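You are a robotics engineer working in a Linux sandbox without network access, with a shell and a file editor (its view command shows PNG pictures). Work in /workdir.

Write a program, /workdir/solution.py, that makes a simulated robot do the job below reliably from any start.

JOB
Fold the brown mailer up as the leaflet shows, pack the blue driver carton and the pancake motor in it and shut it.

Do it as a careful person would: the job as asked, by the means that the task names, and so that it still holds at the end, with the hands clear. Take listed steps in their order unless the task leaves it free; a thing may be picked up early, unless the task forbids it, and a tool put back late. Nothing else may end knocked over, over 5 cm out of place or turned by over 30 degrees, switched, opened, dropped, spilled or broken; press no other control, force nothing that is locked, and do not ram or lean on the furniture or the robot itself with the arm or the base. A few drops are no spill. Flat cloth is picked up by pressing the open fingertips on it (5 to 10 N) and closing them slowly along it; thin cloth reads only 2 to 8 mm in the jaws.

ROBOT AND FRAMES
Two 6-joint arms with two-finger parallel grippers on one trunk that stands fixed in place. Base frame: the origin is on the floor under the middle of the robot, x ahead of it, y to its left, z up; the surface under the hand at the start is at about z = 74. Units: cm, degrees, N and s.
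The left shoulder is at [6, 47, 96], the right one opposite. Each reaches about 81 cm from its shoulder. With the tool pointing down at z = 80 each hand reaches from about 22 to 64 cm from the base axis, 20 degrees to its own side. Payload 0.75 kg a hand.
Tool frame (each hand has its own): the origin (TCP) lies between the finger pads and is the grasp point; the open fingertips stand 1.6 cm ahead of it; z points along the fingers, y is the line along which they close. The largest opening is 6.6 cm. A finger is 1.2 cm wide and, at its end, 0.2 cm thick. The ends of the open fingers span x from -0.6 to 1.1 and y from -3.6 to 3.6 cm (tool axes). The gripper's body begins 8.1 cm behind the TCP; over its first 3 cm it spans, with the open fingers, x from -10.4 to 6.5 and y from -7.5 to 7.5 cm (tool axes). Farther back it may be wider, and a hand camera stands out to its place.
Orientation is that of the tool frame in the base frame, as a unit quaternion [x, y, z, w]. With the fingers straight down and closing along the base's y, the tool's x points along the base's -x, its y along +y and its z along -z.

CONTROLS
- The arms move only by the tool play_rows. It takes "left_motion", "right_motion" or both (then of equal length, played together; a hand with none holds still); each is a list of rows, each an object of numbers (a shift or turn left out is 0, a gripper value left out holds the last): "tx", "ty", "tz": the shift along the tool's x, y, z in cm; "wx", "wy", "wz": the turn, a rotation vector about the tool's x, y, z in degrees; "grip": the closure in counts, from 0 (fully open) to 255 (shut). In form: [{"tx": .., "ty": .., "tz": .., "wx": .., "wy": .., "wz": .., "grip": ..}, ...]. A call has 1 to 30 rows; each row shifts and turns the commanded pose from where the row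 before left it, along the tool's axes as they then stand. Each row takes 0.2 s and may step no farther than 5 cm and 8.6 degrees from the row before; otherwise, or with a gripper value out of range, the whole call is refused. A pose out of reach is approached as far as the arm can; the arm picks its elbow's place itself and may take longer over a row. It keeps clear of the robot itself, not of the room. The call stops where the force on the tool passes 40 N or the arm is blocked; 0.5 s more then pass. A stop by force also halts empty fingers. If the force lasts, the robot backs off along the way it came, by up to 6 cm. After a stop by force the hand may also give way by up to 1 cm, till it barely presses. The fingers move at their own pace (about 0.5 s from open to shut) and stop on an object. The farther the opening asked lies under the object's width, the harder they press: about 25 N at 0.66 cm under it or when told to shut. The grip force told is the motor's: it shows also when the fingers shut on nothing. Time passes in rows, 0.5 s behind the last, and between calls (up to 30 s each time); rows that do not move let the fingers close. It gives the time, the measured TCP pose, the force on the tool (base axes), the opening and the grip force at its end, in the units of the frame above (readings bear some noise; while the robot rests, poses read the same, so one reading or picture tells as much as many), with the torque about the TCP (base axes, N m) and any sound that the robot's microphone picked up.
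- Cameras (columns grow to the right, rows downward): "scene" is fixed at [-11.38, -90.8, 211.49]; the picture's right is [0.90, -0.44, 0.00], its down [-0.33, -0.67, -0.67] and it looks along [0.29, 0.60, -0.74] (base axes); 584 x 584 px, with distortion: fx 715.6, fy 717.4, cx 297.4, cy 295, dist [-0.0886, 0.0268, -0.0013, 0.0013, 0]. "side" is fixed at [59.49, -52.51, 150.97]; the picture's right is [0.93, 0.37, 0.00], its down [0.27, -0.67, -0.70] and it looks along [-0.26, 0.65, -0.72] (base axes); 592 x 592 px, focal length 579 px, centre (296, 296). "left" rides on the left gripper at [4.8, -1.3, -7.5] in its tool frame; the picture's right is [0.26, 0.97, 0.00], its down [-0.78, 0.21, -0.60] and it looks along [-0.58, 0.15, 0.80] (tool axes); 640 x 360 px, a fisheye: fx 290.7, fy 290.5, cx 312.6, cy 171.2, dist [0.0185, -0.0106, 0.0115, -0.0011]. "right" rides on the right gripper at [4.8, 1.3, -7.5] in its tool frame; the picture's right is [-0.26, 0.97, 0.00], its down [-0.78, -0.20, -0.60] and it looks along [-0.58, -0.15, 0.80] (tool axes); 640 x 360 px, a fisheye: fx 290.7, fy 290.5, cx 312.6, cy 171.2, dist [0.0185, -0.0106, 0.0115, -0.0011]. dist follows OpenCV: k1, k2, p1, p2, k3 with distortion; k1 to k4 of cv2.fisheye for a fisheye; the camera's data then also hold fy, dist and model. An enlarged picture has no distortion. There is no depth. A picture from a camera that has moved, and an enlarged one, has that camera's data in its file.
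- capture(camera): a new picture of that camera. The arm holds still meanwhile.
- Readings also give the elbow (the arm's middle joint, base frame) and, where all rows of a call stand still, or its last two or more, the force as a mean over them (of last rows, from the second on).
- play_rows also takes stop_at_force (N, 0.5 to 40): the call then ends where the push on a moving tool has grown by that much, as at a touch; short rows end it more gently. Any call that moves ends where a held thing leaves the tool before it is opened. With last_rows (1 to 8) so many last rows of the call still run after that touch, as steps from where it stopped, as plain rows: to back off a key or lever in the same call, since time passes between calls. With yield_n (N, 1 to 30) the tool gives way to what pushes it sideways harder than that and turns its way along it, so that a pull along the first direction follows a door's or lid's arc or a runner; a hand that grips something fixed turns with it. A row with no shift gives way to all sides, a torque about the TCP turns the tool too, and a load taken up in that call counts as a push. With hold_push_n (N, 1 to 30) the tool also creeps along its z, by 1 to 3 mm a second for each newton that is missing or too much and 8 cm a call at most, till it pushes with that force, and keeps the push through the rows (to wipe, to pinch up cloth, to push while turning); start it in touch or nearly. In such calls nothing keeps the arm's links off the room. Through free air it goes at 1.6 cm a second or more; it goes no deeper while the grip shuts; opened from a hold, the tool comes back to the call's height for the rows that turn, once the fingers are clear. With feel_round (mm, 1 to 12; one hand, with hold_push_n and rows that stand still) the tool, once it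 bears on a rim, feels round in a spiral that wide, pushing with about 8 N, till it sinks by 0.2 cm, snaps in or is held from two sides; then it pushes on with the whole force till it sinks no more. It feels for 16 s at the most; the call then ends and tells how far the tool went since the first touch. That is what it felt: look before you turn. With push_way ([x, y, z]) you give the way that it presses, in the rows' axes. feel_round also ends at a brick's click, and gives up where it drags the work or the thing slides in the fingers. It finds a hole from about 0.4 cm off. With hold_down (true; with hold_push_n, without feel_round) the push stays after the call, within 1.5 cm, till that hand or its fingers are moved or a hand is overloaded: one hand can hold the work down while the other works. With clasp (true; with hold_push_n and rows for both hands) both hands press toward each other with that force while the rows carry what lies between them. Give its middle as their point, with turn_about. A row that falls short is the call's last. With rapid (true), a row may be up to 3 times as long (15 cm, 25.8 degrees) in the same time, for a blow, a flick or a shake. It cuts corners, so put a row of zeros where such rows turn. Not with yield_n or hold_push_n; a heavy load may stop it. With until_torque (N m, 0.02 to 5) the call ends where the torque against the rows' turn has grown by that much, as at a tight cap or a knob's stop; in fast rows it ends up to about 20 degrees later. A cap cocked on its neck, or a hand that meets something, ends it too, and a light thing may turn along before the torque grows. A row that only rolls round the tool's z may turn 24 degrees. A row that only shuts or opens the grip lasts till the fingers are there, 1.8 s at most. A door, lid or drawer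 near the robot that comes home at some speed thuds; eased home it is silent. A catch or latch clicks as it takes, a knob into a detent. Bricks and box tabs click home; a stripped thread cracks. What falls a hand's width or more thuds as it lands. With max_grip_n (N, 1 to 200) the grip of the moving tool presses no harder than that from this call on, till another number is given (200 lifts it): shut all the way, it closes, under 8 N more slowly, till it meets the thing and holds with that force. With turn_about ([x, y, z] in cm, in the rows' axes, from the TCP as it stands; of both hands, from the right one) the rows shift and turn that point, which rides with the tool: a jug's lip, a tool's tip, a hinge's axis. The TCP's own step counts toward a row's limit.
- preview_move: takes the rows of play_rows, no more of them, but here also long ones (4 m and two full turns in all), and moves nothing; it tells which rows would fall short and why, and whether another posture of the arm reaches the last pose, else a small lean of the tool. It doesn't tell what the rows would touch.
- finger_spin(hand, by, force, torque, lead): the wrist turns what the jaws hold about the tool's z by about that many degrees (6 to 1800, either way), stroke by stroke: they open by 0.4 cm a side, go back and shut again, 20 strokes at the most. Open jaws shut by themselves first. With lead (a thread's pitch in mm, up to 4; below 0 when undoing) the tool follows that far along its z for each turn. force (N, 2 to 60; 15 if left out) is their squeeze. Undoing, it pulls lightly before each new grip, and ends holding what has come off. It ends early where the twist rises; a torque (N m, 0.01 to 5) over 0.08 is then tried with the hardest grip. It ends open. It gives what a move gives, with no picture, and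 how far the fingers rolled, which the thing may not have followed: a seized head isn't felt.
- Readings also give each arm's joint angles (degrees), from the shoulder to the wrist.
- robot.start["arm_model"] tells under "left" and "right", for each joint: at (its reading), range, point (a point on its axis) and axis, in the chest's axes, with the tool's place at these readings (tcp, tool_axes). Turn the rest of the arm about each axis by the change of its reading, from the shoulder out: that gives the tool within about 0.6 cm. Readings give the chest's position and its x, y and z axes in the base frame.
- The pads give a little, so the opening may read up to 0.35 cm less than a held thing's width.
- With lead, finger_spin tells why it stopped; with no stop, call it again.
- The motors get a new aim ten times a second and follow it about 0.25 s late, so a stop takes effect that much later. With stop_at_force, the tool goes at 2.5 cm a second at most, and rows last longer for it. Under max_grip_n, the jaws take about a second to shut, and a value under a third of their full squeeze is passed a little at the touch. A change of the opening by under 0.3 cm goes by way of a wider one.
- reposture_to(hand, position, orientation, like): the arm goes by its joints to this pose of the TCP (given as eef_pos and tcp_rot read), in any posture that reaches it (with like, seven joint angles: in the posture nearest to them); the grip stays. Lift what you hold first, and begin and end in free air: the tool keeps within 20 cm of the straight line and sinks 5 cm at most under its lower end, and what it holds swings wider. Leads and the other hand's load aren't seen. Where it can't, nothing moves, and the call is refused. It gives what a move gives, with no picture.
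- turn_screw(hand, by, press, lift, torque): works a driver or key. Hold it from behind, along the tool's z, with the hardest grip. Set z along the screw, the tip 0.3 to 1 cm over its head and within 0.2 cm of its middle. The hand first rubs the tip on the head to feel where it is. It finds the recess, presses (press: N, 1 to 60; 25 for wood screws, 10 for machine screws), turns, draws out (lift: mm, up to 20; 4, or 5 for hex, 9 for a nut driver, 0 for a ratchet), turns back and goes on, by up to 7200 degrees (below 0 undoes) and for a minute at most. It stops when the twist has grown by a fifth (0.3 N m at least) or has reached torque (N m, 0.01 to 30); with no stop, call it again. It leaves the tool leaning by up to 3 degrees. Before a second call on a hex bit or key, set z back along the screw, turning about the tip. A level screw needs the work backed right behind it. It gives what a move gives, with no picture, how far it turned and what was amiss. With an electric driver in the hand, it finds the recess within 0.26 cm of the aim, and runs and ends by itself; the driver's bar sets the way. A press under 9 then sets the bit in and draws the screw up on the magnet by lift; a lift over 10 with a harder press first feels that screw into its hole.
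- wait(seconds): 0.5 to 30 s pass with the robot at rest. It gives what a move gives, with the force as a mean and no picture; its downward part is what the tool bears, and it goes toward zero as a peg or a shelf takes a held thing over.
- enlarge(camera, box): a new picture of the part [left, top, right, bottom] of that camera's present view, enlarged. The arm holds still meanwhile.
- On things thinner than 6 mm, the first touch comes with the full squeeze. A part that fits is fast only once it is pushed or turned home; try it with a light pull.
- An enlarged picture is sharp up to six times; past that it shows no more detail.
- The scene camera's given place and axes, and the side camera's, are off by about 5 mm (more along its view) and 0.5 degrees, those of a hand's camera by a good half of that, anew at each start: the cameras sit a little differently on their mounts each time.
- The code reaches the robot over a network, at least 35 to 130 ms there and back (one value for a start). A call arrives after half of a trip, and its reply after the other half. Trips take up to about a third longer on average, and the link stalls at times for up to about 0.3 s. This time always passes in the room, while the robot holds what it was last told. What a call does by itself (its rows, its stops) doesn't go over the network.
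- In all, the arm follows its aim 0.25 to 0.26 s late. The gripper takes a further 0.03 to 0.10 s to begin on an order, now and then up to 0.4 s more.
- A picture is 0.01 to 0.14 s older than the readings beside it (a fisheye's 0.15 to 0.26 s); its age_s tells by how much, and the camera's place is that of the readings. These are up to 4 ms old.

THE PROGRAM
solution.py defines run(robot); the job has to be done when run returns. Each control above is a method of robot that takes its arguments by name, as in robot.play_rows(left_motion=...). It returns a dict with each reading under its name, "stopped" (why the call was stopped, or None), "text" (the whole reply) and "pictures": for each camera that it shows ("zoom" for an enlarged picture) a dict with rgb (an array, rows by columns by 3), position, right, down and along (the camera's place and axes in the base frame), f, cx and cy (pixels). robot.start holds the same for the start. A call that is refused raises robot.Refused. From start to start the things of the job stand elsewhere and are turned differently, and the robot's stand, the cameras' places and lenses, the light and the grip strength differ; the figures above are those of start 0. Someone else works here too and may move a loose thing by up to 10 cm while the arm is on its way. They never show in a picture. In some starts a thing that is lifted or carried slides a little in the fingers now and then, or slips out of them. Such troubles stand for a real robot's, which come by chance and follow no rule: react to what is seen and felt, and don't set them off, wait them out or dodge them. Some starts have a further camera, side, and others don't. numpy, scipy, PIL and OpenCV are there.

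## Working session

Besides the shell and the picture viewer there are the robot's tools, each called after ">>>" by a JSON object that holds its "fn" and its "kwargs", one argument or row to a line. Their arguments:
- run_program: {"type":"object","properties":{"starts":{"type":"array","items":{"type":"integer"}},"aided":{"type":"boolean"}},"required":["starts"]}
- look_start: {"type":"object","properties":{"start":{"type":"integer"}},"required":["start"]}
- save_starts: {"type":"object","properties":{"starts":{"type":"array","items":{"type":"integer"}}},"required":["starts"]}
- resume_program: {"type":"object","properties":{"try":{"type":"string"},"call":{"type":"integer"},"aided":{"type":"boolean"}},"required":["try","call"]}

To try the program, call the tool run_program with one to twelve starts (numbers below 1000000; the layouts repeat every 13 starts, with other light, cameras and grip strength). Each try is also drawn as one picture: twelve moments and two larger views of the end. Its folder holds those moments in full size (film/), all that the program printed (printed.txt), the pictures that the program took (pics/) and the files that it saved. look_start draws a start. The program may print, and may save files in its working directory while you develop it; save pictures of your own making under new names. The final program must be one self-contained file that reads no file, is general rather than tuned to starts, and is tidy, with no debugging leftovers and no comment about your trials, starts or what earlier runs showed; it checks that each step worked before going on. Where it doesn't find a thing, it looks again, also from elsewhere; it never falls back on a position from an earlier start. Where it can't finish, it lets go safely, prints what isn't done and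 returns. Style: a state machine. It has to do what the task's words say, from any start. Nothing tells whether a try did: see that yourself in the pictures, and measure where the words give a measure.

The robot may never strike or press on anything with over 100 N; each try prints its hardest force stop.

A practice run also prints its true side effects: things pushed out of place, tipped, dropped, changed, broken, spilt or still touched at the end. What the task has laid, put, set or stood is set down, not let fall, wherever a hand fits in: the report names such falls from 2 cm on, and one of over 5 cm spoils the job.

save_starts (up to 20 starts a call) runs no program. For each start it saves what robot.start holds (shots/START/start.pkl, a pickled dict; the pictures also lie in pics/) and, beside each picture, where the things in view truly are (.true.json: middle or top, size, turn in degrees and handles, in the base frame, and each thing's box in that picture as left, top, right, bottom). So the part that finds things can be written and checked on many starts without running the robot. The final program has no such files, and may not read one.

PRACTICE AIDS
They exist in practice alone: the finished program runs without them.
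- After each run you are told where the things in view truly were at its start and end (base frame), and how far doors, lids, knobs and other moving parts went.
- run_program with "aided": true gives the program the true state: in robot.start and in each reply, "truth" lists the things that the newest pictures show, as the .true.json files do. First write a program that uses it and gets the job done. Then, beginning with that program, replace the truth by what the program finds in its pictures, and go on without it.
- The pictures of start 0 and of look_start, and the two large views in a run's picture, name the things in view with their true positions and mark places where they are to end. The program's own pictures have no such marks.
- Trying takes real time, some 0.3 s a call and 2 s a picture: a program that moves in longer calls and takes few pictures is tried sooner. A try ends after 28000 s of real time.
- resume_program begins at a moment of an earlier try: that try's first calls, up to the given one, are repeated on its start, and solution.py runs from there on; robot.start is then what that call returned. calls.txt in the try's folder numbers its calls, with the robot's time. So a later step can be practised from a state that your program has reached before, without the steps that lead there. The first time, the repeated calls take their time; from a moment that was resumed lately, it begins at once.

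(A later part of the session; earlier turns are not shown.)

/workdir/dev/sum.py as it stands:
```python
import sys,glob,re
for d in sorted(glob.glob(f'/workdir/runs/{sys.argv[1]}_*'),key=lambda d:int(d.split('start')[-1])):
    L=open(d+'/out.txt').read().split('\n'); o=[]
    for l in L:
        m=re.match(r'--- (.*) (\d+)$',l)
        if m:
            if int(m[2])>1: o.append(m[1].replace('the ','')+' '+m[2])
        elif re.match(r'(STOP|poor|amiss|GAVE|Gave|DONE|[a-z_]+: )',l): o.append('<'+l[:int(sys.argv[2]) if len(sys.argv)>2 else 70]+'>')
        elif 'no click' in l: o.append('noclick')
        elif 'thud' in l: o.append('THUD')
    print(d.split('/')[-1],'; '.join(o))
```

```bash
cd /workdir; python3 dev/sum.py 099 45; sed -n '/creasing the right flap 1/,$p' runs/099_start16/out.txt | cut -c1-200
```

```text
099_start13 turning mailer square 2; centring box 2; pressing lid home 2; <DONE 1090.3 1904 [32.28  2.8  -1.96] t0 Lt=93>
099_start14 placing blank 2; placing blank 3; turning mailer square 2; creasing left flap 2; centring box 2; <STOP 415 stopped in row 8 (left hand): the he>; <DONE 1115.1 1922 [32.77  2.88 -2.17] t0 Lt=93>
099_start15 placing blank 2; turning mailer square 2; pressing lid home 2; pressing lid home 3; pressing lid home 4; pressing lid home 5; <GAVE UP pressing the lid home 1101.5 1923>; <Gave up pressing the lid home. Not done: shut>
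099_start16 placing blank 2; turning mailer square 2; <STOP 268 stopped in row 19 (right hand): the >; <side_walls: stopped in row 19 (right hand): t>; creasing left flap 2; <STOP 303 stopped in row 5 (left hand): the fo>; <side_walls: stopped in row 5 (left hand): the>; getting over mishaps 2; rolling left wall 2; <STOP 321 stopped in row 5 (right hand): the f>; <side_walls: stopped in row 5 (right hand): th>; getting over mishaps 3; rolling left wall 3; <STOP 339 stopped in row 6 (right hand): the f>; <side_walls: stopped in row 6 (right hand): th>; getting over mishaps 4; rolling left wall 4; noclick; noclick; rolling left wall 5; <GAVE UP rolling the left wall 1057.8 1954>; <Gave up rolling the left wall. Not done: fold>
099_start17 turning mailer square 2; rolling left wall 2; noclick; noclick; <DONE 1125.0 1935 [32.69  2.79 -0.78] t0 Lt=92>
099_start18 turning mailer square 2; turning mailer square 3; turning mailer square 4; folding left back ear 2; centring box 2; <DONE 1124.2 1963 [32.83  2.58 -2.36] t0 Rt=92>
099_start19 turning mailer square 2; centring box 2; <STOP 384 stopped in row 4 (left hand): the he>; <DONE 1053.7 1850 [32.64  2.4  -1.46] t0 Rt=92>
099_start20 <STOP 34 stopped in row 10 (right hand): the h>; <clear_table: the pancake motor has slipped ou>; turning mailer square 2; <amiss ['front', 'right outer'] ['front', 'rig>; centring box 2; setting wings 2; centring box 3; <DONE 1095.5 1916 [32.82  2.69 -0.56] t0 Rt=92>
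099_start21 placing blank 2; <amiss ['lid'] []>; turning mailer square 2; <pack: the pancake motor isn't held well>; packing pancake motor 2; centring box 2; <DONE 1086.1 1884 [32.49  2.76 -1.31] t0 Rt=91>
099_start22 <DONE 970.5 1749 [32.38  2.98 -2.17] t0 Lt=92 >
099_start23 turning mailer square 2; <DONE 1044.9 1840 [32.78  2.94 -0.65] t0 Rt=93>
099_start25 turning mailer square 2; <DONE 1053.9 1872 [32.73  2.93 -0.69] t0 Lt=92>
--- creasing the right flap 1
[216 528s] pressed [ 0.38 24.01 -0.02] | r e=[-0.01 -0.11 -0.02] F=[ 0 -1 13]
[217 533s] at edge [ 0.43 22.87  0.04] | r e=[0.04 0.12 0.08] F=[ -6 -14   5]
[218 535s] started [ 0.5  22.6   1.92] | r e=[ 0.1  -0.06 -0.  ] F=[  1 -11  -5]
[219 541s] top | r e=[0.05 0.06 0.16] F=[-1 -8  0]
[225 553s 1000r] LOOK17 [36.32  0.16  0.77] d[ 0.03 -0.02  0.15] err[0.17 0.07 0.08] fit 361/430/0 Ri=23
--- squaring the front wall for the right one 1
--- squaring the back wall for the right one 1
[238 582s 1042r] LOOK18 [36.4   0.16  0.84] d[0.07 0.01 0.08] err[0.14 0.07 0.15] fit 245/289/0 F=86 B=89 Rbe=84(-3)
--- rolling the right wall 1
astray ['right'] [array([ 0.09, -0.52, -0.05])]
[242 597s] up [36.26  0.19  0.69] t0  | l e=[ 0.14 -0.17  0.2 ] F=[-1  3 23] | r e=[ 0.45 -0.28 -0.1 ] F=[-1 -2 10]
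[245 609s] rolled [36.06  0.19  0.69] t0  | l e=[-0.04 -0.1   0.12] F=[-4 13 21] | r e=[-0.04 -0.07 -0.49] F=[-2 -5  3]
   NOTE 248 heard: click, click
[248 616s] seated | l e=[ 0.04 -0.16  0.12] F=[-3  9 18] | r e=[-0.29  0.16 -0.26] F=[-2 -1 26]
[252 632s] seated | l e=[-0.28  0.03 -0.04] F=[ 6 -4 -3] | r e=[-0.16  0.1  -0.37] F=[ 2  2 19]
[257 643s 1156r] LOOK19 [36.18  0.19  0.91] d[-0.22  0.03  0.07] err[0.12 0.   0.22] fit 592/671/0 F=86 B=87 Ro=90 Rt=92(-3) Ri=85
[261 665s] pressed [-1.32  3.23  0.53] | r e=[-0.12  0.06  0.23] F=[-2 -4 24]
[264 666s 1189r] LOOK20 [36.23  0.28  0.88] d[ 0.06  0.08 -0.03] err[ 0.18 -0.01  0.19] fit 369/412/0 F=86 B=87 Rt=92(-3)
--- creasing the left flap 1
[267 675s] pressed [ 0.39 23.81  0.04] | l e=[-0.   -0.09  0.05] F=[ 0 -1  9]
STOP 268 stopped in row 19 (right hand): the force on the tool passed its limit at 40 N (the readings are from after the stop); the commanded pose is now the m
side_walls: stopped in row 19 (right hand): the force on the tool passed its limit at 40 N (the readings are from after the stop)
--- getting over mishaps 1
[273 691s 1238r] LOOK21 [36.08  0.07  0.75] d[-0.16 -0.21 -0.13] err[ 0.12 -0.02  0.06] fit 587/669/0 Li=1
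[277 706s] pressed [-1.37  3.01  0.53] | r e=[-0.17  0.28  0.22] F=[-3 -3 20]
[280 707s 1264r] LOOK22 [36.21  0.31  0.72] d[ 0.13  0.24 -0.03] err[0.15 0.02 0.03] fit 363/405/0 F=86 B=87
--- creasing the left flap 2
[283 715s] pressed [ 0.42 23.98  0.03] | l e=[0.03 0.07 0.03] F=[-4  3 10]
[284 720s] at edge [ 0.35 22.72  0.04] | l e=[-0.04 -0.28 -0.  ] F=[-2 11  9]
[285 723s] started [ 0.49 22.47  1.96] | l e=[ 0.08  0.07 -0.04] F=[ 0 12 -5]
[286 728s] top | l e=[ 0.08  0.45 -0.22] F=[0 9 1]
[292 740s 1341r] LOOK23 [36.29  0.24  0.68] d[ 0.08 -0.07 -0.05] err[0.13 0.05 0.98] fit 482/554/0 Li=17
--- rolling the left wall 1
astray ['left'] [array([ 0.23,  0.93, -0.2 ])]
astray ['left'] [array([ 0.29,  0.92, -0.25])]
[297 756s] up [36.75 -0.61 -2.31] t0  | l e=[ 0.15 -0.02  0.36] F=[-2  2 14] | r e=[ 0.29 -0.23  0.21] F=[-3 -6 23]
astray ['right'] [array([ 1.57, -1.21, -0.02])]
astray ['right'] [array([ 1.57, -1.19, -0.03])]
[302 770s] rolled [36.05 -1.81 -9.31] t0  | l e=[ 0.93  1.68 -1.02] F=[ 2 11 -1] | r e=[ 1.34 -0.61  0.19] F=[ -7 -22  22]
STOP 303 stopped in row 5 (left hand): the force on the tool passed its limit at 40 N (the readings are from after the stop); the commanded pose is now the mea
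side_walls: stopped in row 5 (left hand): the force on the tool passed its limit at 40 N (the readings are from after the stop)
--- getting over mishaps 2
[308 784s 1448r] LOOK24 [34.97 -0.58 -6.33] d[-1.32 -0.82 -7.01] err[0.12 0.03 0.98] fit 547/669/0 F=85 B=86 Lo=44 Lt=4(-41) Li=60(+39)
[312 808s] pressed [-1.42  3.22  0.54] | r e=[-0.21  0.1   0.24] F=[-2 -3 23]
[315 809s 1483r] LOOK25 [35.12 -0.27 -6.44] d[ 0.14  0.3  -0.11] err[0.16 0.03 0.87] fit 374/427/0 F=86 B=85 Lo=44(+4)
--- rolling the left wall 2
[318 823s] up [35.06 -0.3  -7.31] t0  | l e=[ 0.17  0.28 -0.17] F=[2 0 5] | r e=[-0.19  0.12  0.23] F=[-2 -3 22]
STOP 321 stopped in row 5 (right hand): the force on the tool passed its limit at 40 N (the readings are from after the stop); the commanded pose is now the me
side_walls: stopped in row 5 (right hand): the force on the tool passed its limit at 40 N (the readings are from after the stop)
--- getting over mishaps 3
[326 847s 1569r] LOOK26 [35.75  2.21 -7.41] d[ 0.63  2.48 -0.97] err[0.08 0.02 0.9 ] fit 474/600/0 F=89 B=85 Lfe=80(-5) Lo=69(+18) Lt=9(-45) Li=65(+28)
[330 871s] pressed [-1.31  3.2   0.54] | r e=[-0.1   0.1   0.24] F=[ 0  0 23]
[333 873s 1603r] LOOK27 [35.82  2.48 -7.54] d[ 0.08  0.27 -0.13] err[0.05 0.09 0.77] fit 306/387/0 F=90(+5) B=84 Lfe=81(-5) Lo=64(+14)
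--- rolling the left wall 3
[336 887s] up [35.77  2.39 -8.31] t0  | l e=[ 0.    0.36 -0.27] F=[-2  2  5] | r e=[-0.09  0.12  0.23] F=[ 0 -2 20]
STOP 339 stopped in row 6 (right hand): the force on the tool passed its limit at 40 N (the readings are from after the stop); the commanded pose is now the me
side_walls: stopped in row 6 (right hand): the force on the tool passed its limit at 40 N (the readings are from after the stop)
--- getting over mishaps 4
[344 910s 1694r] LOOK28 [36.09  4.78 -5.61] d[0.26 2.3  1.93] err[ 0.1  -0.01  0.7 ] fit 489/589/10 F=86 B=85 Lfe=81(-5) Lo=52(+2) Lt=26(-29) Li=71(+29)
[348 932s] pressed [-1.22  3.1   0.56] | r e=[0.   0.19 0.25] F=[-3 -6 20]
[351 934s 1729r] LOOK29 [36.16  4.95 -5.68] d[ 0.07  0.17 -0.07] err[0.07 0.06 0.62] fit 350/398/8 F=86 B=85 Lfe=82(-3)
--- rolling the left wall 4
[354 948s] up [36.08  4.89 -6.31] t0  | l e=[-0.13  0.35 -0.31] F=[-2  2  6] | r e=[0.02 0.22 0.25] F=[-2 -4 22]
[357 960s] rolled [36.59  5.59 -6.31] t0  | l e=[ 0.15  0.67 -0.6 ] F=[-2 10  1] | r e=[ 0.36 -0.06  0.22] F=[ -3 -11  22]
[360 967s] no click | l e=[-0.2   0.01 -0.19] F=[-3  1 27] | r e=[0.23 0.19 0.2 ] F=[-1 -9 17]
[362 973s] no click | l e=[-0.16  0.07 -0.17] F=[-2  1 27] | r e=[-0.48  0.41  0.41] F=[ 3  0 -4]
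[364 979s] seated | l e=[ 0.    0.11 -0.17] F=[-2  2 25] | r e=[-0.64  0.54  0.6 ] F=[ 8 10 -6]
[368 995s] seated | l e=[-0.19 -0.15 -0.06] F=[-2  0 27] | r e=[-0.14  0.08  0.04] F=[ 4  5 -2]
[373 1005s 1885r] LOOK30 [37.42  4.63 -9.08] d[ 1.26 -0.32 -3.4 ] err[0.04 0.05 0.23] fit 450/592/0 F=90 B=85 Lfe=91(+5) Lo=99(+47) Lt=98(+48) Li=122(+61)
--- seating the left wall 1
[376 1027s] seated | l e=[-0.18 -0.21 -0.05] F=[-4  1 26] | r e=[0.1  0.19 0.02] F=[-1 -2  0]
[381 1034s 1928r] LOOK31 [37.41  4.67 -9.35] d[-0.    0.04 -0.27] err[ 0.03 -0.01 -0.04] fit 517/622/0 Lfe=91(+5) Lo=52 Lt=54(+4) Li=53(-7)
[385 1057s] pressed [-1.19  3.05  0.55] | r e=[0.04 0.23 0.24] F=[-2 -2 20]
[388 1058s 1954r] LOOK32 [37.55  4.99 -9.57] d[ 0.13  0.32 -0.22] err[0.06 0.11 0.73] fit 345/399/0 F=90(+4) B=86 Lfe=90(+5) Lbe=90(+4) Li=54(-6)
--- rolling the left wall 5
GAVE UP rolling the left wall 1057.8 1954
Gave up rolling the left wall. Not done: folding the mailer up, packing the pancake motor, packing the driver carton, shutting the lid.
```

```bash
cd /workdir && sed -n '/creasing the left flap 1/,/packing the/p' runs/099_start17/out.txt | cut -c1-190; echo; sed -n '/creasing the left flap 1/,/rolling the left/p' runs/099_start14/out.txt | cut -c1-190; grep -h -A5 'creasing the .* flap' runs/099*/out.txt | grep LOOK | sed -E 's/.*fit [0-9/]* //' | tr '\n' ';'; echo; grep -h -A2 'rolling the .* wall 1' runs/09[89]*/out.txt | grep astray
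```

```text
--- creasing the left flap 1
[258 662s] pressed [ 0.23 24.04  0.05] | l e=[-0.13  0.14  0.04] F=[-2  0 14]
[259 668s] at edge [ 0.35 22.93  0.05] | l e=[-0.04 -0.07 -0.01] F=[-4 16  9]
[260 670s] started [ 0.49 22.64  1.91] | l e=[ 0.1   0.04 -0.11] F=[-2 13 -5]
[261 676s] top | l e=[ 0.12 -0.24  0.24] F=[0 7 1]
[267 688s 1170r] LOOK20 [36.34  0.37 -0.29] d[ 0.09 -0.05 -0.12] err[0.05 0.06 0.49] fit 425/534/0 Lbe=84(-3) Li=24 Rt=90(-3)
--- rolling the left wall 1
[270 702s] up [36.39  0.31 -0.78] t0  | l e=[0.39 0.29 0.3 ] F=[ 0  2 13] | r e=[0.02 0.11 0.08] F=[-1 -2 20]
[273 714s] rolled [36.49  0.41  0.22] t0  | l e=[-0.04  0.22 -0.55] F=[-1  4  1] | r e=[ 0.22  0.15 -0.01] F=[ 0 -6 18]
   NOTE 276 heard: click, click
[276 721s] seated | l e=[-0.34 -0.07 -0.28] F=[-2  0 24] | r e=[ 0.23  0.2  -0.03] F=[ 0 -4 16]
[280 737s] seated | l e=[-0.21 -0.03 -0.35] F=[-1 -1 24] | r e=[ 0.01  0.03 -0.05] F=[ 5  3 -1]
[285 747s 1293r] LOOK21 [36.4   0.34  0.73] d[ 0.06 -0.03  1.02] err[0.01 0.03 0.52] fit 578/681/0 F=89 B=85 Lo=90 Lt=94 Li=64(-23)
[289 770s] pressed [-1.32  3.26  0.4 ] | r e=[-0.12  0.03  0.1 ] F=[-2 -3 22]
astray ['left'] [array([ 0.03, -0.13,  0.51])]
astray ['left'] [array([ 0.03, -0.12,  0.51])]
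[294 773s 1328r] LOOK22 [36.55  0.47  0.65] d[ 0.15  0.13 -0.08] err[ 0.06 -0.04  0.43] fit 335/382/0 F=86 B=85 Li=64(-22)
--- rolling the left wall 2
[297 788s] up [36.59  0.51  0.22] t0  | l e=[-0.17  0.49 -0.7 ] F=[2 0 3] | r e=[-0.06  0.04  0.1 ] F=[-5 -6 21]
[300 800s] rolled [36.69  0.61 -0.78] t0  | l e=[-0.2   0.35 -0.71] F=[-2  6  1] | r e=[-0.18  0.29  0.  ] F=[-2 -6 18]
[303 807s] no click | l e=[-0.24  0.12 -0.34] F=[ 0  2 26] | r e=[-0.15  0.33 -0.01] F=[-1 -6 17]
[305 812s] no click | l e=[-0.1   0.23 -0.32] F=[ 1  1 25] | r e=[-0.43  0.45 -0.01] F=[ 6 -1 -6]
[307 818s] seated | l e=[-0.05  0.21 -0.31] F=[-2  5 28] | r e=[-0.45  0.42  0.23] F=[ 3 -4 -5]
[311 834s] seated | l e=[-0.22  0.12 -0.36] F=[-2  2 25] | r e=[-0.    0.   -0.02] F=[ 4  3 -2]
[316 844s 1467r] LOOK23 [36.38  0.57  2.67] d[-0.17  0.1   2.02] err[-0.01  0.06  0.45] fit 601/709/0 F=86 B=85 Lo=90 Lt=91(-2) Li=96(+9)
--- packing the pancake motor 1

--- creasing the left flap 1
[288 706s] pressed [ 0.45 24.06 -0.01] | l e=[ 0.06  0.16 -0.01] F=[-1  2  8]
[289 711s] at edge [ 0.42 22.73  0.02] | l e=[-0.01 -0.27  0.04] F=[-2 12  7]
[290 714s] started [ 0.52 22.47  1.83] | l e=[ 0.14  0.07 -0.11] F=[ 0 12 -5]
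[291 719s] top | l e=[ 0.14 -0.15  0.31] F=[-1  7  1]
[297 731s 1249r] LOOK22 [36.61  0.73 -0.57] d[ 0.12 -0.07 -0.05] err[ 0.01 -0.1   0.6 ] fit 488/557/0 Li=1
--- creasing the left flap 2
[300 739s] pressed [ 0.45 24.01 -0.01] | l e=[0.04 0.11 0.  ] F=[-1  1  9]
[301 744s] at edge [ 0.05 21.82  0.03] | l e=[-0.42 -1.17  0.06] F=[-1  7  3]
[302 747s] started [-0.02 20.42  2.26] | l e=[-0.55 -1.91  0.39] F=[ 1  2 -5]
[303 752s] top | l e=[-0.82 -1.07 -0.26] F=[ 1  1 -6]
[309 764s 1321r] LOOK23 [36.67  0.8  -0.47] d[0.05 0.07 0.1 ] err[ 0.06 -0.03  0.71] fit 476/560/0 Li=23
--- rolling the left wall 1
Ri=22;Li=23;Lfe=85(-3) Ri=22;Li=1;Li=23;Ri=24;Li=26 Rt=88(-5) Ri=91(+5);Ri=23;Li=1;Li=17;Ri=23;Lbe=84(-3) Li=24 Rt=90(-3);Ri=24;Li=25;Lfe=85(-3) Ri=26;Li=23 Rt=61(-32) Ri=112(+26);Lfe=82(-5) Ri=25;Li=21 Rt=68(-25) Ri=106(+20);Lfe=83(-4) Lbe=85(-3) Ri=23;Lbe=84(-3) Li=24 Rt=90(-3);Ri=22;Li=21 Rt=89(-4) Ri=90(+3);Ri=24;Li=25 Ro=92(+3) Rt=88(-6) Ri=92(+7);Ri=24;Lbe=85(-3) Li=24 Ri=71(-16);
astray ['right'] [array([ 0.03, -0.58, -0.1 ])]
astray ['right'] [array([ 0.1 , -0.51, -0.13])]
astray ['right'] [array([ 0.17, -0.52, -0.05])]
astray ['right'] [array([ 0.23, -0.44, -0.07])]
astray ['left'] [array([ 0.12,  0.58, -0.11])]
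astray ['left'] [array([ 0.17,  0.5 , -0.13])]
astray ['right'] [array([ 0.09, -0.52, -0.05])]
astray ['left'] [array([ 0.23,  0.93, -0.2 ])]
astray ['left'] [array([ 0.29,  0.92, -0.25])]
astray ['left'] [array([ 0.03,  0.54, -0.13])]
```

```bash
cd /workdir && for s in 15 13; do sed -n '/tucking the lid in 1/,$p' runs/099_start$s/out.txt | grep 'LOOK\|---\|lid |' | cut -c1-190; done; grep -h -A2 'pressing the lid home 1' runs/09[89]*/out.txt | grep LOOK | sed -E 's/.*fit //' | cut -c1-100;  grep -h -A4 'setting the wings' runs/099*/out.txt | grep LOOK | cut -c1-170
```

```text
--- tucking the lid in 1
[382 1019s 1778r] LOOK30 [32.55  2.72 -0.92] d[-0.6   0.18 -1.86] err[0.02 0.02 0.41] fit 644/679/0 F=89 B=91 lid=91 tuck=93 Li=89(+3) Ri=90(+3)
--- pressing the lid home 1
[385 1034s] lid | l e=[-0.24  0.19  0.07] F=[-1  3 22] | r e=[0.01 0.1  0.34] F=[2 3 0]
[390 1039s 1813r] LOOK31 [32.56  2.7  -0.95] d[ 0.01 -0.02 -0.03] err[ 0.03 -0.    0.38] fit 675/717/0 F=89 B=91 lid=86(-5) tuck=98 Li=89(+3) Ri=90(+3)
--- pressing the lid home 2
[393 1052s] lid | l e=[-0.18  0.22  0.14] F=[-4  8 22] | r e=[-0.09 -0.16  0.14] F=[2 3 1]
[398 1057s 1849r] LOOK32 [32.61  2.6  -0.75] d[ 0.05 -0.1   0.19] err[-0.02 -0.01  0.57] fit 649/693/0 F=89 B=91 lid=86(-5) tuck=98 Li=89(+3) Ri=90(+3)
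--- pressing the lid home 3
[401 1076s] lid | l e=[-0.16  0.2   0.15] F=[-1  2 24] | r e=[-0.19 -0.2   0.18] F=[ 1  2 -1]
[406 1081s 1887r] LOOK33 [32.66  2.49 -0.72] d[ 0.06 -0.1   0.03] err[ 0.04 -0.01  0.6 ] fit 636/676/0 F=89 B=91 lid=86(-5) tuck=92 Li=89(+3) Ri=90(+3)
--- pressing the lid home 4
[409 1096s] lid | l e=[-0.1   0.13  0.13] F=[-2  4 24] | r e=[-0.2  -0.16  0.28] F=[0 1 0]
[414 1102s 1923r] LOOK34 [32.7   2.36 -0.67] d[ 0.04 -0.13  0.06] err[-0.02 -0.04  0.66] fit 648/692/0 F=89 B=91 lid=86(-5) tuck=98 Li=89(+3) Ri=90(+3)
--- pressing the lid home 5
--- tucking the lid in 1
[393 1055s 1847r] LOOK30 [32.3   2.78 -1.45] d[-1.05  0.11 -2.28] err[ 0.12 -0.02  0.51] fit 547/594/0 F=90 B=91 lid=91 tuck=85
--- pressing the lid home 1
[396 1068s] lid | l e=[-0.1   0.06  0.24] F=[-1  2 23] | r e=[-0.03  0.13  0.4 ] F=[ 3  4 -1]
[401 1073s 1873r] LOOK31 [32.35  2.74 -1.49] d[ 0.05 -0.03 -0.04] err[ 0.07 -0.06  0.47] fit 510/564/0 F=90 B=91 lid=91 tuck=73
--- pressing the lid home 2
[404 1085s] lid | l e=[-0.06  0.12  0.27] F=[-1  3 26] | r e=[-0.19 -0.17  0.03] F=[2 5 2]
[409 1090s 1904r] LOOK32 [32.32  2.74 -1.53] d[-0.03  0.   -0.04] err[ 0.04 -0.05  0.43] fit 521/586/0 F=90 B=91 lid=89(-2) tuck=94
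557/591/0 F=90 B=91 lid=88(-3) tuck=96 Rt=94(+3) Ri=83(-5)
649/684/0 F=90 B=91 lid=87(-4) tuck=96 Lt=96(+3) Ri=67(-21)
600/632/0 F=90 B=91 lid=92 tuck=89 Lt=45(-48) Li=129(+42)
578/604/0 F=90 B=91 lid=91 tuck=91 Lt=97(+4) Li=83(-4) Ri=80(-7)
563/643/0 F=88 B=92 lid=90 tuck=93 Rt=96(+4) Ri=84(-4)
573/605/0 F=90 B=91 lid=92 tuck=90 Lt=95(+3) Li=82(-5) Ri=82(-5)
577/606/0 F=90 B=91 lid=91 tuck=92 Lt=95(+3) Li=83(-4) Ri=79(-9)
611/665/0 F=90 B=91 lid=91 tuck=93 Lt=95(+3) Rt=95(+3)
580/616/0 F=90 B=91 lid=92 tuck=84 Lt=90(-3) Rt=97(+4) Ri=78(-9)
510/564/0 F=90 B=91 lid=91 tuck=73
590/623/0 F=90 B=91 lid=91 tuck=90 Lt=99(+6) Rfe=94(+4) Rt=95(+4)
675/717/0 F=89 B=91 lid=86(-5) tuck=98 Li=89(+3) Ri=90(+3)
500/535/0 F=89 B=91 lid=91 tuck=90 Li=95(+8)
589/636/0 F=90 B=91 lid=92 tuck=84 Lt=100(+7)
601/648/0 F=90 B=91 lid=91 tuck=93 Lfe=93(+3) Lt=98(+6) Rt=59(-33) Ri=115(+28)
587/623/0 F=90 B=91 lid=90(-2) tuck=89 Lt=98(+5) Rt=59(-33) Ri=115(+27)
563/608/0 F=90 B=91 lid=91 tuck=90 Lt=96(+4)
564/594/0 F=90 B=91 lid=91 tuck=89 Ri=90(+3)
533/563/0 F=90 B=91 lid=91 tuck=87 Rt=90(-3) Ri=90(+4)
619/653/0 F=89 B=91 lid=92 tuck=91 Lt=94(+3) Li=85(-3) Rt=95(+3) Ri=70(-17)
[358 942s 1647r] LOOK27 [36.17  0.37 -0.62] d[ 0.1   0.38 -0.06] err[ 0.19 -0.03  0.34] fit 598/715/0 B=86 lid=6 Lw=95 Rw=93
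[389 989s 1711r] LOOK30 [36.3   0.29 -0.18] d[0.18 0.13 0.01] err[ 0.09 -0.04 -0.01] fit 681/822/0 B=85 lid=8 Lt=99(+5) Lw=93 Rt=95(+3) Rw=95
[347 915s 1585r] LOOK27 [37.55  1.23 -0.03] d[ 0.22  0.27 -0.42] err[ 0.03 -0.05  0.29] fit 705/826/0 B=85 lid=6 Lt=91(-3) Li=89(+3) Lw=95 Rt=89(-4) Ri=91(+4) Rw=93
[371 992s 1713r] LOOK28 [37.54 -3.52  8.99] d[ 0.19 -4.08  5.96] err[ 0.03 -0.04 -0.23] fit 549/664/0 B=86 lid=4 Lw=91 Rw=96
[386 996s 1752r] LOOK30 [36.47 -0.23  1.87] d[ 0.27 -0.2   0.79] err[ 0.11 -0.03  0.23] fit 693/811/2 B=85 lid=7 Lt=99(+7) Lw=91(-2) Rw=95
[356 927s 1611r] LOOK27 [36.02  0.19 -1.18] d[-0.05  0.18 -0.8 ] err[-0.05 -0.05 -0.72] fit 692/819/0 B=86 lid=6 Lt=99(+5) Lw=94 Rt=61(-32) Ri=115(+28) Rw=94
[344 897s 1547r] LOOK27 [30.82 -1.98 -9.27] d[-5.21 -2.04 -9.03] err[-0.04 -0.15 -0.71] fit 646/737/0 B=87 lid=8 Lt=98(+5) Lw=55 Rt=61(-31) Ri=113(+26) Rw=54
[364 966s 1674r] LOOK29 [35.99  0.26 -1.75] d[-0.04  0.23 -1.16] err[-0.05 -0.15 -0.2 ] fit 709/818/0 B=86 lid=7 Lt=98(+5) Lw=93 Rt=61(-32) Ri=115(+28) Rw=94
[377 960s 1650r] LOOK31 [36.12 -0.05 -0.59] d[ 0.03 -0.23 -0.03] err[ 0.   -0.05 -0.28] fit 669/799/0 B=84 lid=7 Lw=93 Rw=94
[328 847s 1505r] LOOK25 [37.88  0.95  2.9 ] d[ 0.26 -0.1  -0.13] err[ 0.1  -0.01  0.07] fit 683/789/0 B=85 lid=5 Lw=93 Rt=90(-3) Ri=90(+4) Rw=95
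[340 913s 1581r] LOOK26 [37.84  0.46 -0.51] d[ 0.17 -0.26 -0.73] err[ 0.1  -0.03  0.14] fit 606/712/0 B=86 lid=7 Lw=95 Rt=89(-5) Ri=91(+5) Rw=93
[338 922s 1613r] LOOK26 [37.99  0.77 -0.09] d[0.09 0.29 0.08] err[-0.05 -0.09 -0.4 ] fit 707/804/0 B=85 lid=7 Lt=95(+3) Lw=95 Ri=71(-16) Rw=93
```

```bash
cd /workdir && wc -l src/*.py && cat src/45_plan.py
```

```text
   71 src/00_head.py
  256 src/10_arm.py
   72 src/20_mailer.py
  343 src/30_sight.py
  211 src/35_eyes.py
  507 src/40_job.py
  286 src/45_plan.py
 1746 total


# ---------------------------------------------------------------- the state machine

ROCKING = {"floor": (0, 25), "back": (0, 40), "lid": (-5, 25)}
STANDING = {"front": (50, 110), "back": (50, 105)}
CLOSING = {"front": (75, 95), "back": (75, 95), "lid": (-10, 95), "tuck": (-20, 115)}


def ears_of(wall):
    return {f"{side} {wall} ear": (-45, 20) for side in HANDS}


def in_the_way(thing, place):
    return np.linalg.norm(place[:2] - thing.parking) > 5 and (thing is MOTOR or place[1] < 42)


class Job(Hands):
    """Each state checks its goal against what was last seen. If it is met, the next state follows; if not, it acts, looks and is entered again."""

    def __init__(self, robot):
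        super().__init__(robot)
        self.places = {}
        self.clicked = set()
        self.packed = set()
        self.tries = Counter()

    def attempt(self, what, most=4, loose=()):
        """Count a try at something, and note the creases that it may move, with their limits."""
        self.tries[what] += 1
        print(f"--- {what} {self.tries[what]}")  #D
        if self.tries[what] > most:
            raise GiveUp(what)
        self.loose.update(loose)

    def angle(self, name):
        return self.box.angles[name]

    def off(self, place, cm, degrees):
        return np.linalg.norm(self.box.place[:2] - place[:2]) > cm or abs(self.box.place[2] - place[2]) > degrees

    def calibrate(self):
        self.attempt("finding the mailer", 3)
        self.learn_arms()
        return self.clear_table

    def clear_table(self):
        for thing in (MOTOR, CARTON):
            if thing not in self.places:
                self.places[thing] = self.search(thing)
            if in_the_way(thing, self.places[thing]):
                self.attempt(f"moving the {thing.name} aside", 6)
                self.pick(thing, self.places.pop(thing))
                self.put_aside(thing, thing.parking)
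                return self.clear_table
        self.look()
        return self.place_blank

    def place_blank(self):
        if not self.off(WORK_PLACE, 1.0, 2.5):
            return self.front_wall
        self.attempt("placing the blank", 8, ROCKING if self.angle("back") > 3 else ())
        self.drag(WORK_PLACE)
        self.look()
        return self.place_blank

    def start_back(self, least):
        """Bring the back wall a step nearer to this angle. Tells whether there was anything to do."""
        if self.angle("back") >= least:
            return False
        if self.holder:
            self.lift([self.holder], 6)
        if self.box.spot("tuck", 25.4, 8, floor=0)[2] < 1.1:
            self.attempt("creasing the back wall", 7, ROCKING)
            self.crease_back()
        else:
            self.attempt("deepening the back wall's crease", 4, ROCKING)
            self.deepen_back()
        self.look()
        return True

    def front_wall(self):
        if self.angle("front") > 72:
            return self.back_wall
        if self.off(WORK_PLACE, 2, 5):
            return self.place_blank
        if self.angle("front") > 20 or not self.start_back(10):
            self.attempt("raising the front wall", 5, {**ROCKING, "front": (0, 110), **ears_of("front")})
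            self.raise_front()
            self.look()
        return self.front_wall

    def back_wall(self):
        if self.angle("back") > 79 and self.tries["setting the back wall"]:
            return self.square_up
        if self.off(WORK_PLACE, 3.5, 9):
            if self.holder:
                self.lift([self.holder], 6)
            return self.place_blank
        if self.start_back(4):
            return self.back_wall
        if self.angle("back") < 60:
            self.attempt("raising the back wall", 4, {**STANDING, "back": (0, 100), "lid": (-5, 20)})
            self.raise_back()
        else:
            self.attempt("setting the back wall", 4, {**STANDING, "lid": (-5, 20), **ears_of("back")})
            self.overbend_back()
        self.look()
        return self.back_wall

    def square_up(self):
        if not self.off(SQUARE_PLACE, 1.0, 2.5):
            return self.ears
        self.attempt("turning the mailer square", 8, STANDING)
        if self.holder:
            self.leave()
        self.drag(SQUARE_PLACE)
        self.look()
        return self.square_up

    def steady(self, hand):
        """See to it that this hand pins the floor. Tells whether it had to go there."""
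        if self.holder == hand:
            return False
        self.loose.update(STANDING)
        if self.holder:
            self.leave()
        self.enter(hand)
        self.look()
        return True

    def ears(self):
        if self.off(SQUARE_PLACE, 2.5, 5):
            return self.square_up
        for hand in HANDS:
            for wall in WALLS:
                ear = f"{hand} {wall} ear"
                if self.angle(ear) < 72:
                    if not self.steady(other(hand)):
                        self.attempt(f"folding the {ear}", 4, {**STANDING, ear: (-45, 135)})
                        self.fold_ear(hand, wall)
                        self.look()
                    return self.ears
        return self.side_walls

    def rolled(self, side):
        return self.angle(side + " outer") > 83 and self.angle(side + " top") + self.angle(side + " inner") > 160

    def side_walls(self):
        for hand in ("right", "left"):
            flap, rolled = {f"{hand} {name}": limits for name, limits in SIDE.items()}, self.rolled(hand)
            if rolled and (hand in self.clicked or self.tries[f"seating the {hand} wall"]):
                continue
            leaning = [wall for wall in WALLS if self.angle(wall) < 82.5 and self.tries[f"squaring the {wall} wall for the {hand} one"] < 2]
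            self.heard = ""
            if rolled:
                self.attempt(f"seating the {hand} wall", 4, flap)
                self.travel({hand: self.claw(hand, 22, 11, 50, 0)})
                self.seat_side(hand, 50)
            elif self.steady(other(hand)):
                return self.side_walls
            elif sum(map(self.angle, flap)) < 15:
                self.attempt(f"creasing the {hand} flap", 6, {hand + " inner": (0, 60)})
                self.crease_side(hand)
                self.look(self.side_view(hand))
                return self.side_walls
            elif leaning:
                for wall in leaning:
                    self.attempt(f"squaring the {wall} wall for the {hand} one", 4, STANDING)
                    self.square(hand, wall)
            else:
                self.attempt(f"rolling the {hand} wall", 4, {**STANDING, **flap})
                self.roll_side(hand)
            if self.heard.count("click") > 1:
                self.clicked.add(hand)
            self.look()
            return self.side_walls
        return self.pack

    def pack(self):
        for thing in (MOTOR, CARTON):
            if thing not in self.packed:
                place = self.places.pop(thing) if thing in self.places else self.inspect(thing)
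                u, v, _ = self.box.axes.T @ (vec(*place[:2], TABLE) - self.box.point(0, 0, 0))
                if abs(u) < 5.9 and abs(v) < 9:
                    self.packed.add(thing)
                else:
                    self.attempt(f"packing the {thing.name}", 6)
                    self.pick(thing, place)
                    self.put_in(thing)
                return self.pack
        self.look()
        return self.wings

    def inspect(self, thing):
        """Look for the thing in the mailer, and then on the table."""
        hand = thing.hand
        for lean in (tilt(-18, 20, -90), tilt(-8, 10, -90)):
            self.travel({other(hand): self.facing(other(hand), vec(0, 16, 8), 36, tilt(8, 12, -90))})
            self.travel({hand: self.facing(hand, vec(0, 2, 1), 32, lean)}, rest=1)
            place = find(self.sighting(hand).view, thing)
            self.dump_last(thing, place)  #D
            self.travel({hand: self.lookout(hand)})
            if place is not None:
                return place
        return self.search(thing)

    def centred(self, place, cm):
        """See to it that the folded box stands at this place. Tells whether it did already."""
        if not self.off(place, cm, 3.5):
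            return True
        self.attempt("centring the box", 12)
        self.shove(place)
        self.look()
        return False

    def wings(self):
        least = min(self.angle(hand + " wing") for hand in HANDS)
        if least > 85:
            return self.shut
        if self.centred(SQUARE_PLACE, 2):
            loose = {"back": (75, 95), "lid": (-10, 35), "left wing": (-20, 130), "right wing": (-20, 130)}
            if least < 38:
                self.attempt("turning the wings in", 4, loose)
                self.turn_wings()
            else:
                self.attempt("setting the wings", 4, loose)
                self.pinch_wings()
            self.look()
        return self.wings

    def shut(self):
        if self.angle("lid") > 86.5 and self.angle("tuck") > 75 and self.tries["pressing the lid home"]:
            return None
        if self.angle("lid") > 66:
            self.attempt("pressing the lid home", 4, CLOSING)
            self.press_lid()
        elif not self.centred(LID_PLACE, 1.2):
            return self.shut
        elif self.angle("tuck") < 38:
            self.attempt("creasing the tuck", 4, CLOSING)
            self.crease_tuck()
        else:
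            self.attempt("tucking the lid in", 5, CLOSING)
            self.tuck_in()
        self.look()
        return self.shut

    def recover(self):
        """After a stop: get the hands clear and see how things stand."""
        self.attempt("getting over mishaps", 12)
        self.let_go()
        if self.tries["placing the blank"]:
            self.look()

    def work(self):
        state, shaken = self.calibrate, False
        while state:
            try:
                if shaken:
                    self.recover()
                    shaken = False
                self.checkpoint(state)  #D
                state = state()
            except (Trouble, self.robot.Refused) as trouble:
                print(f"{state.__name__}: {trouble}")
                shaken = True

    def give_up(self, reason):
        folding = [] if all(map(self.rolled, HANDS)) else ["folding the mailer up"]
        packing = [f"packing the {thing.name}" for thing in (MOTOR, CARTON) if thing not in self.packed]
        print(f"Gave up {reason}. Not done: {', '.join(folding + packing + ['shutting the lid'])}.")
        try:
            self.let_go()
        except (Trouble, self.robot.Refused) as trouble:
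            print(f"The hands may not be clear: {trouble}")


def run(robot):
    job = Job(robot)
    try:
        job.work()
    except GiveUp as reason:
        job.give_up(reason)
    else:
        print("The mailer is folded, packed and shut.")
```

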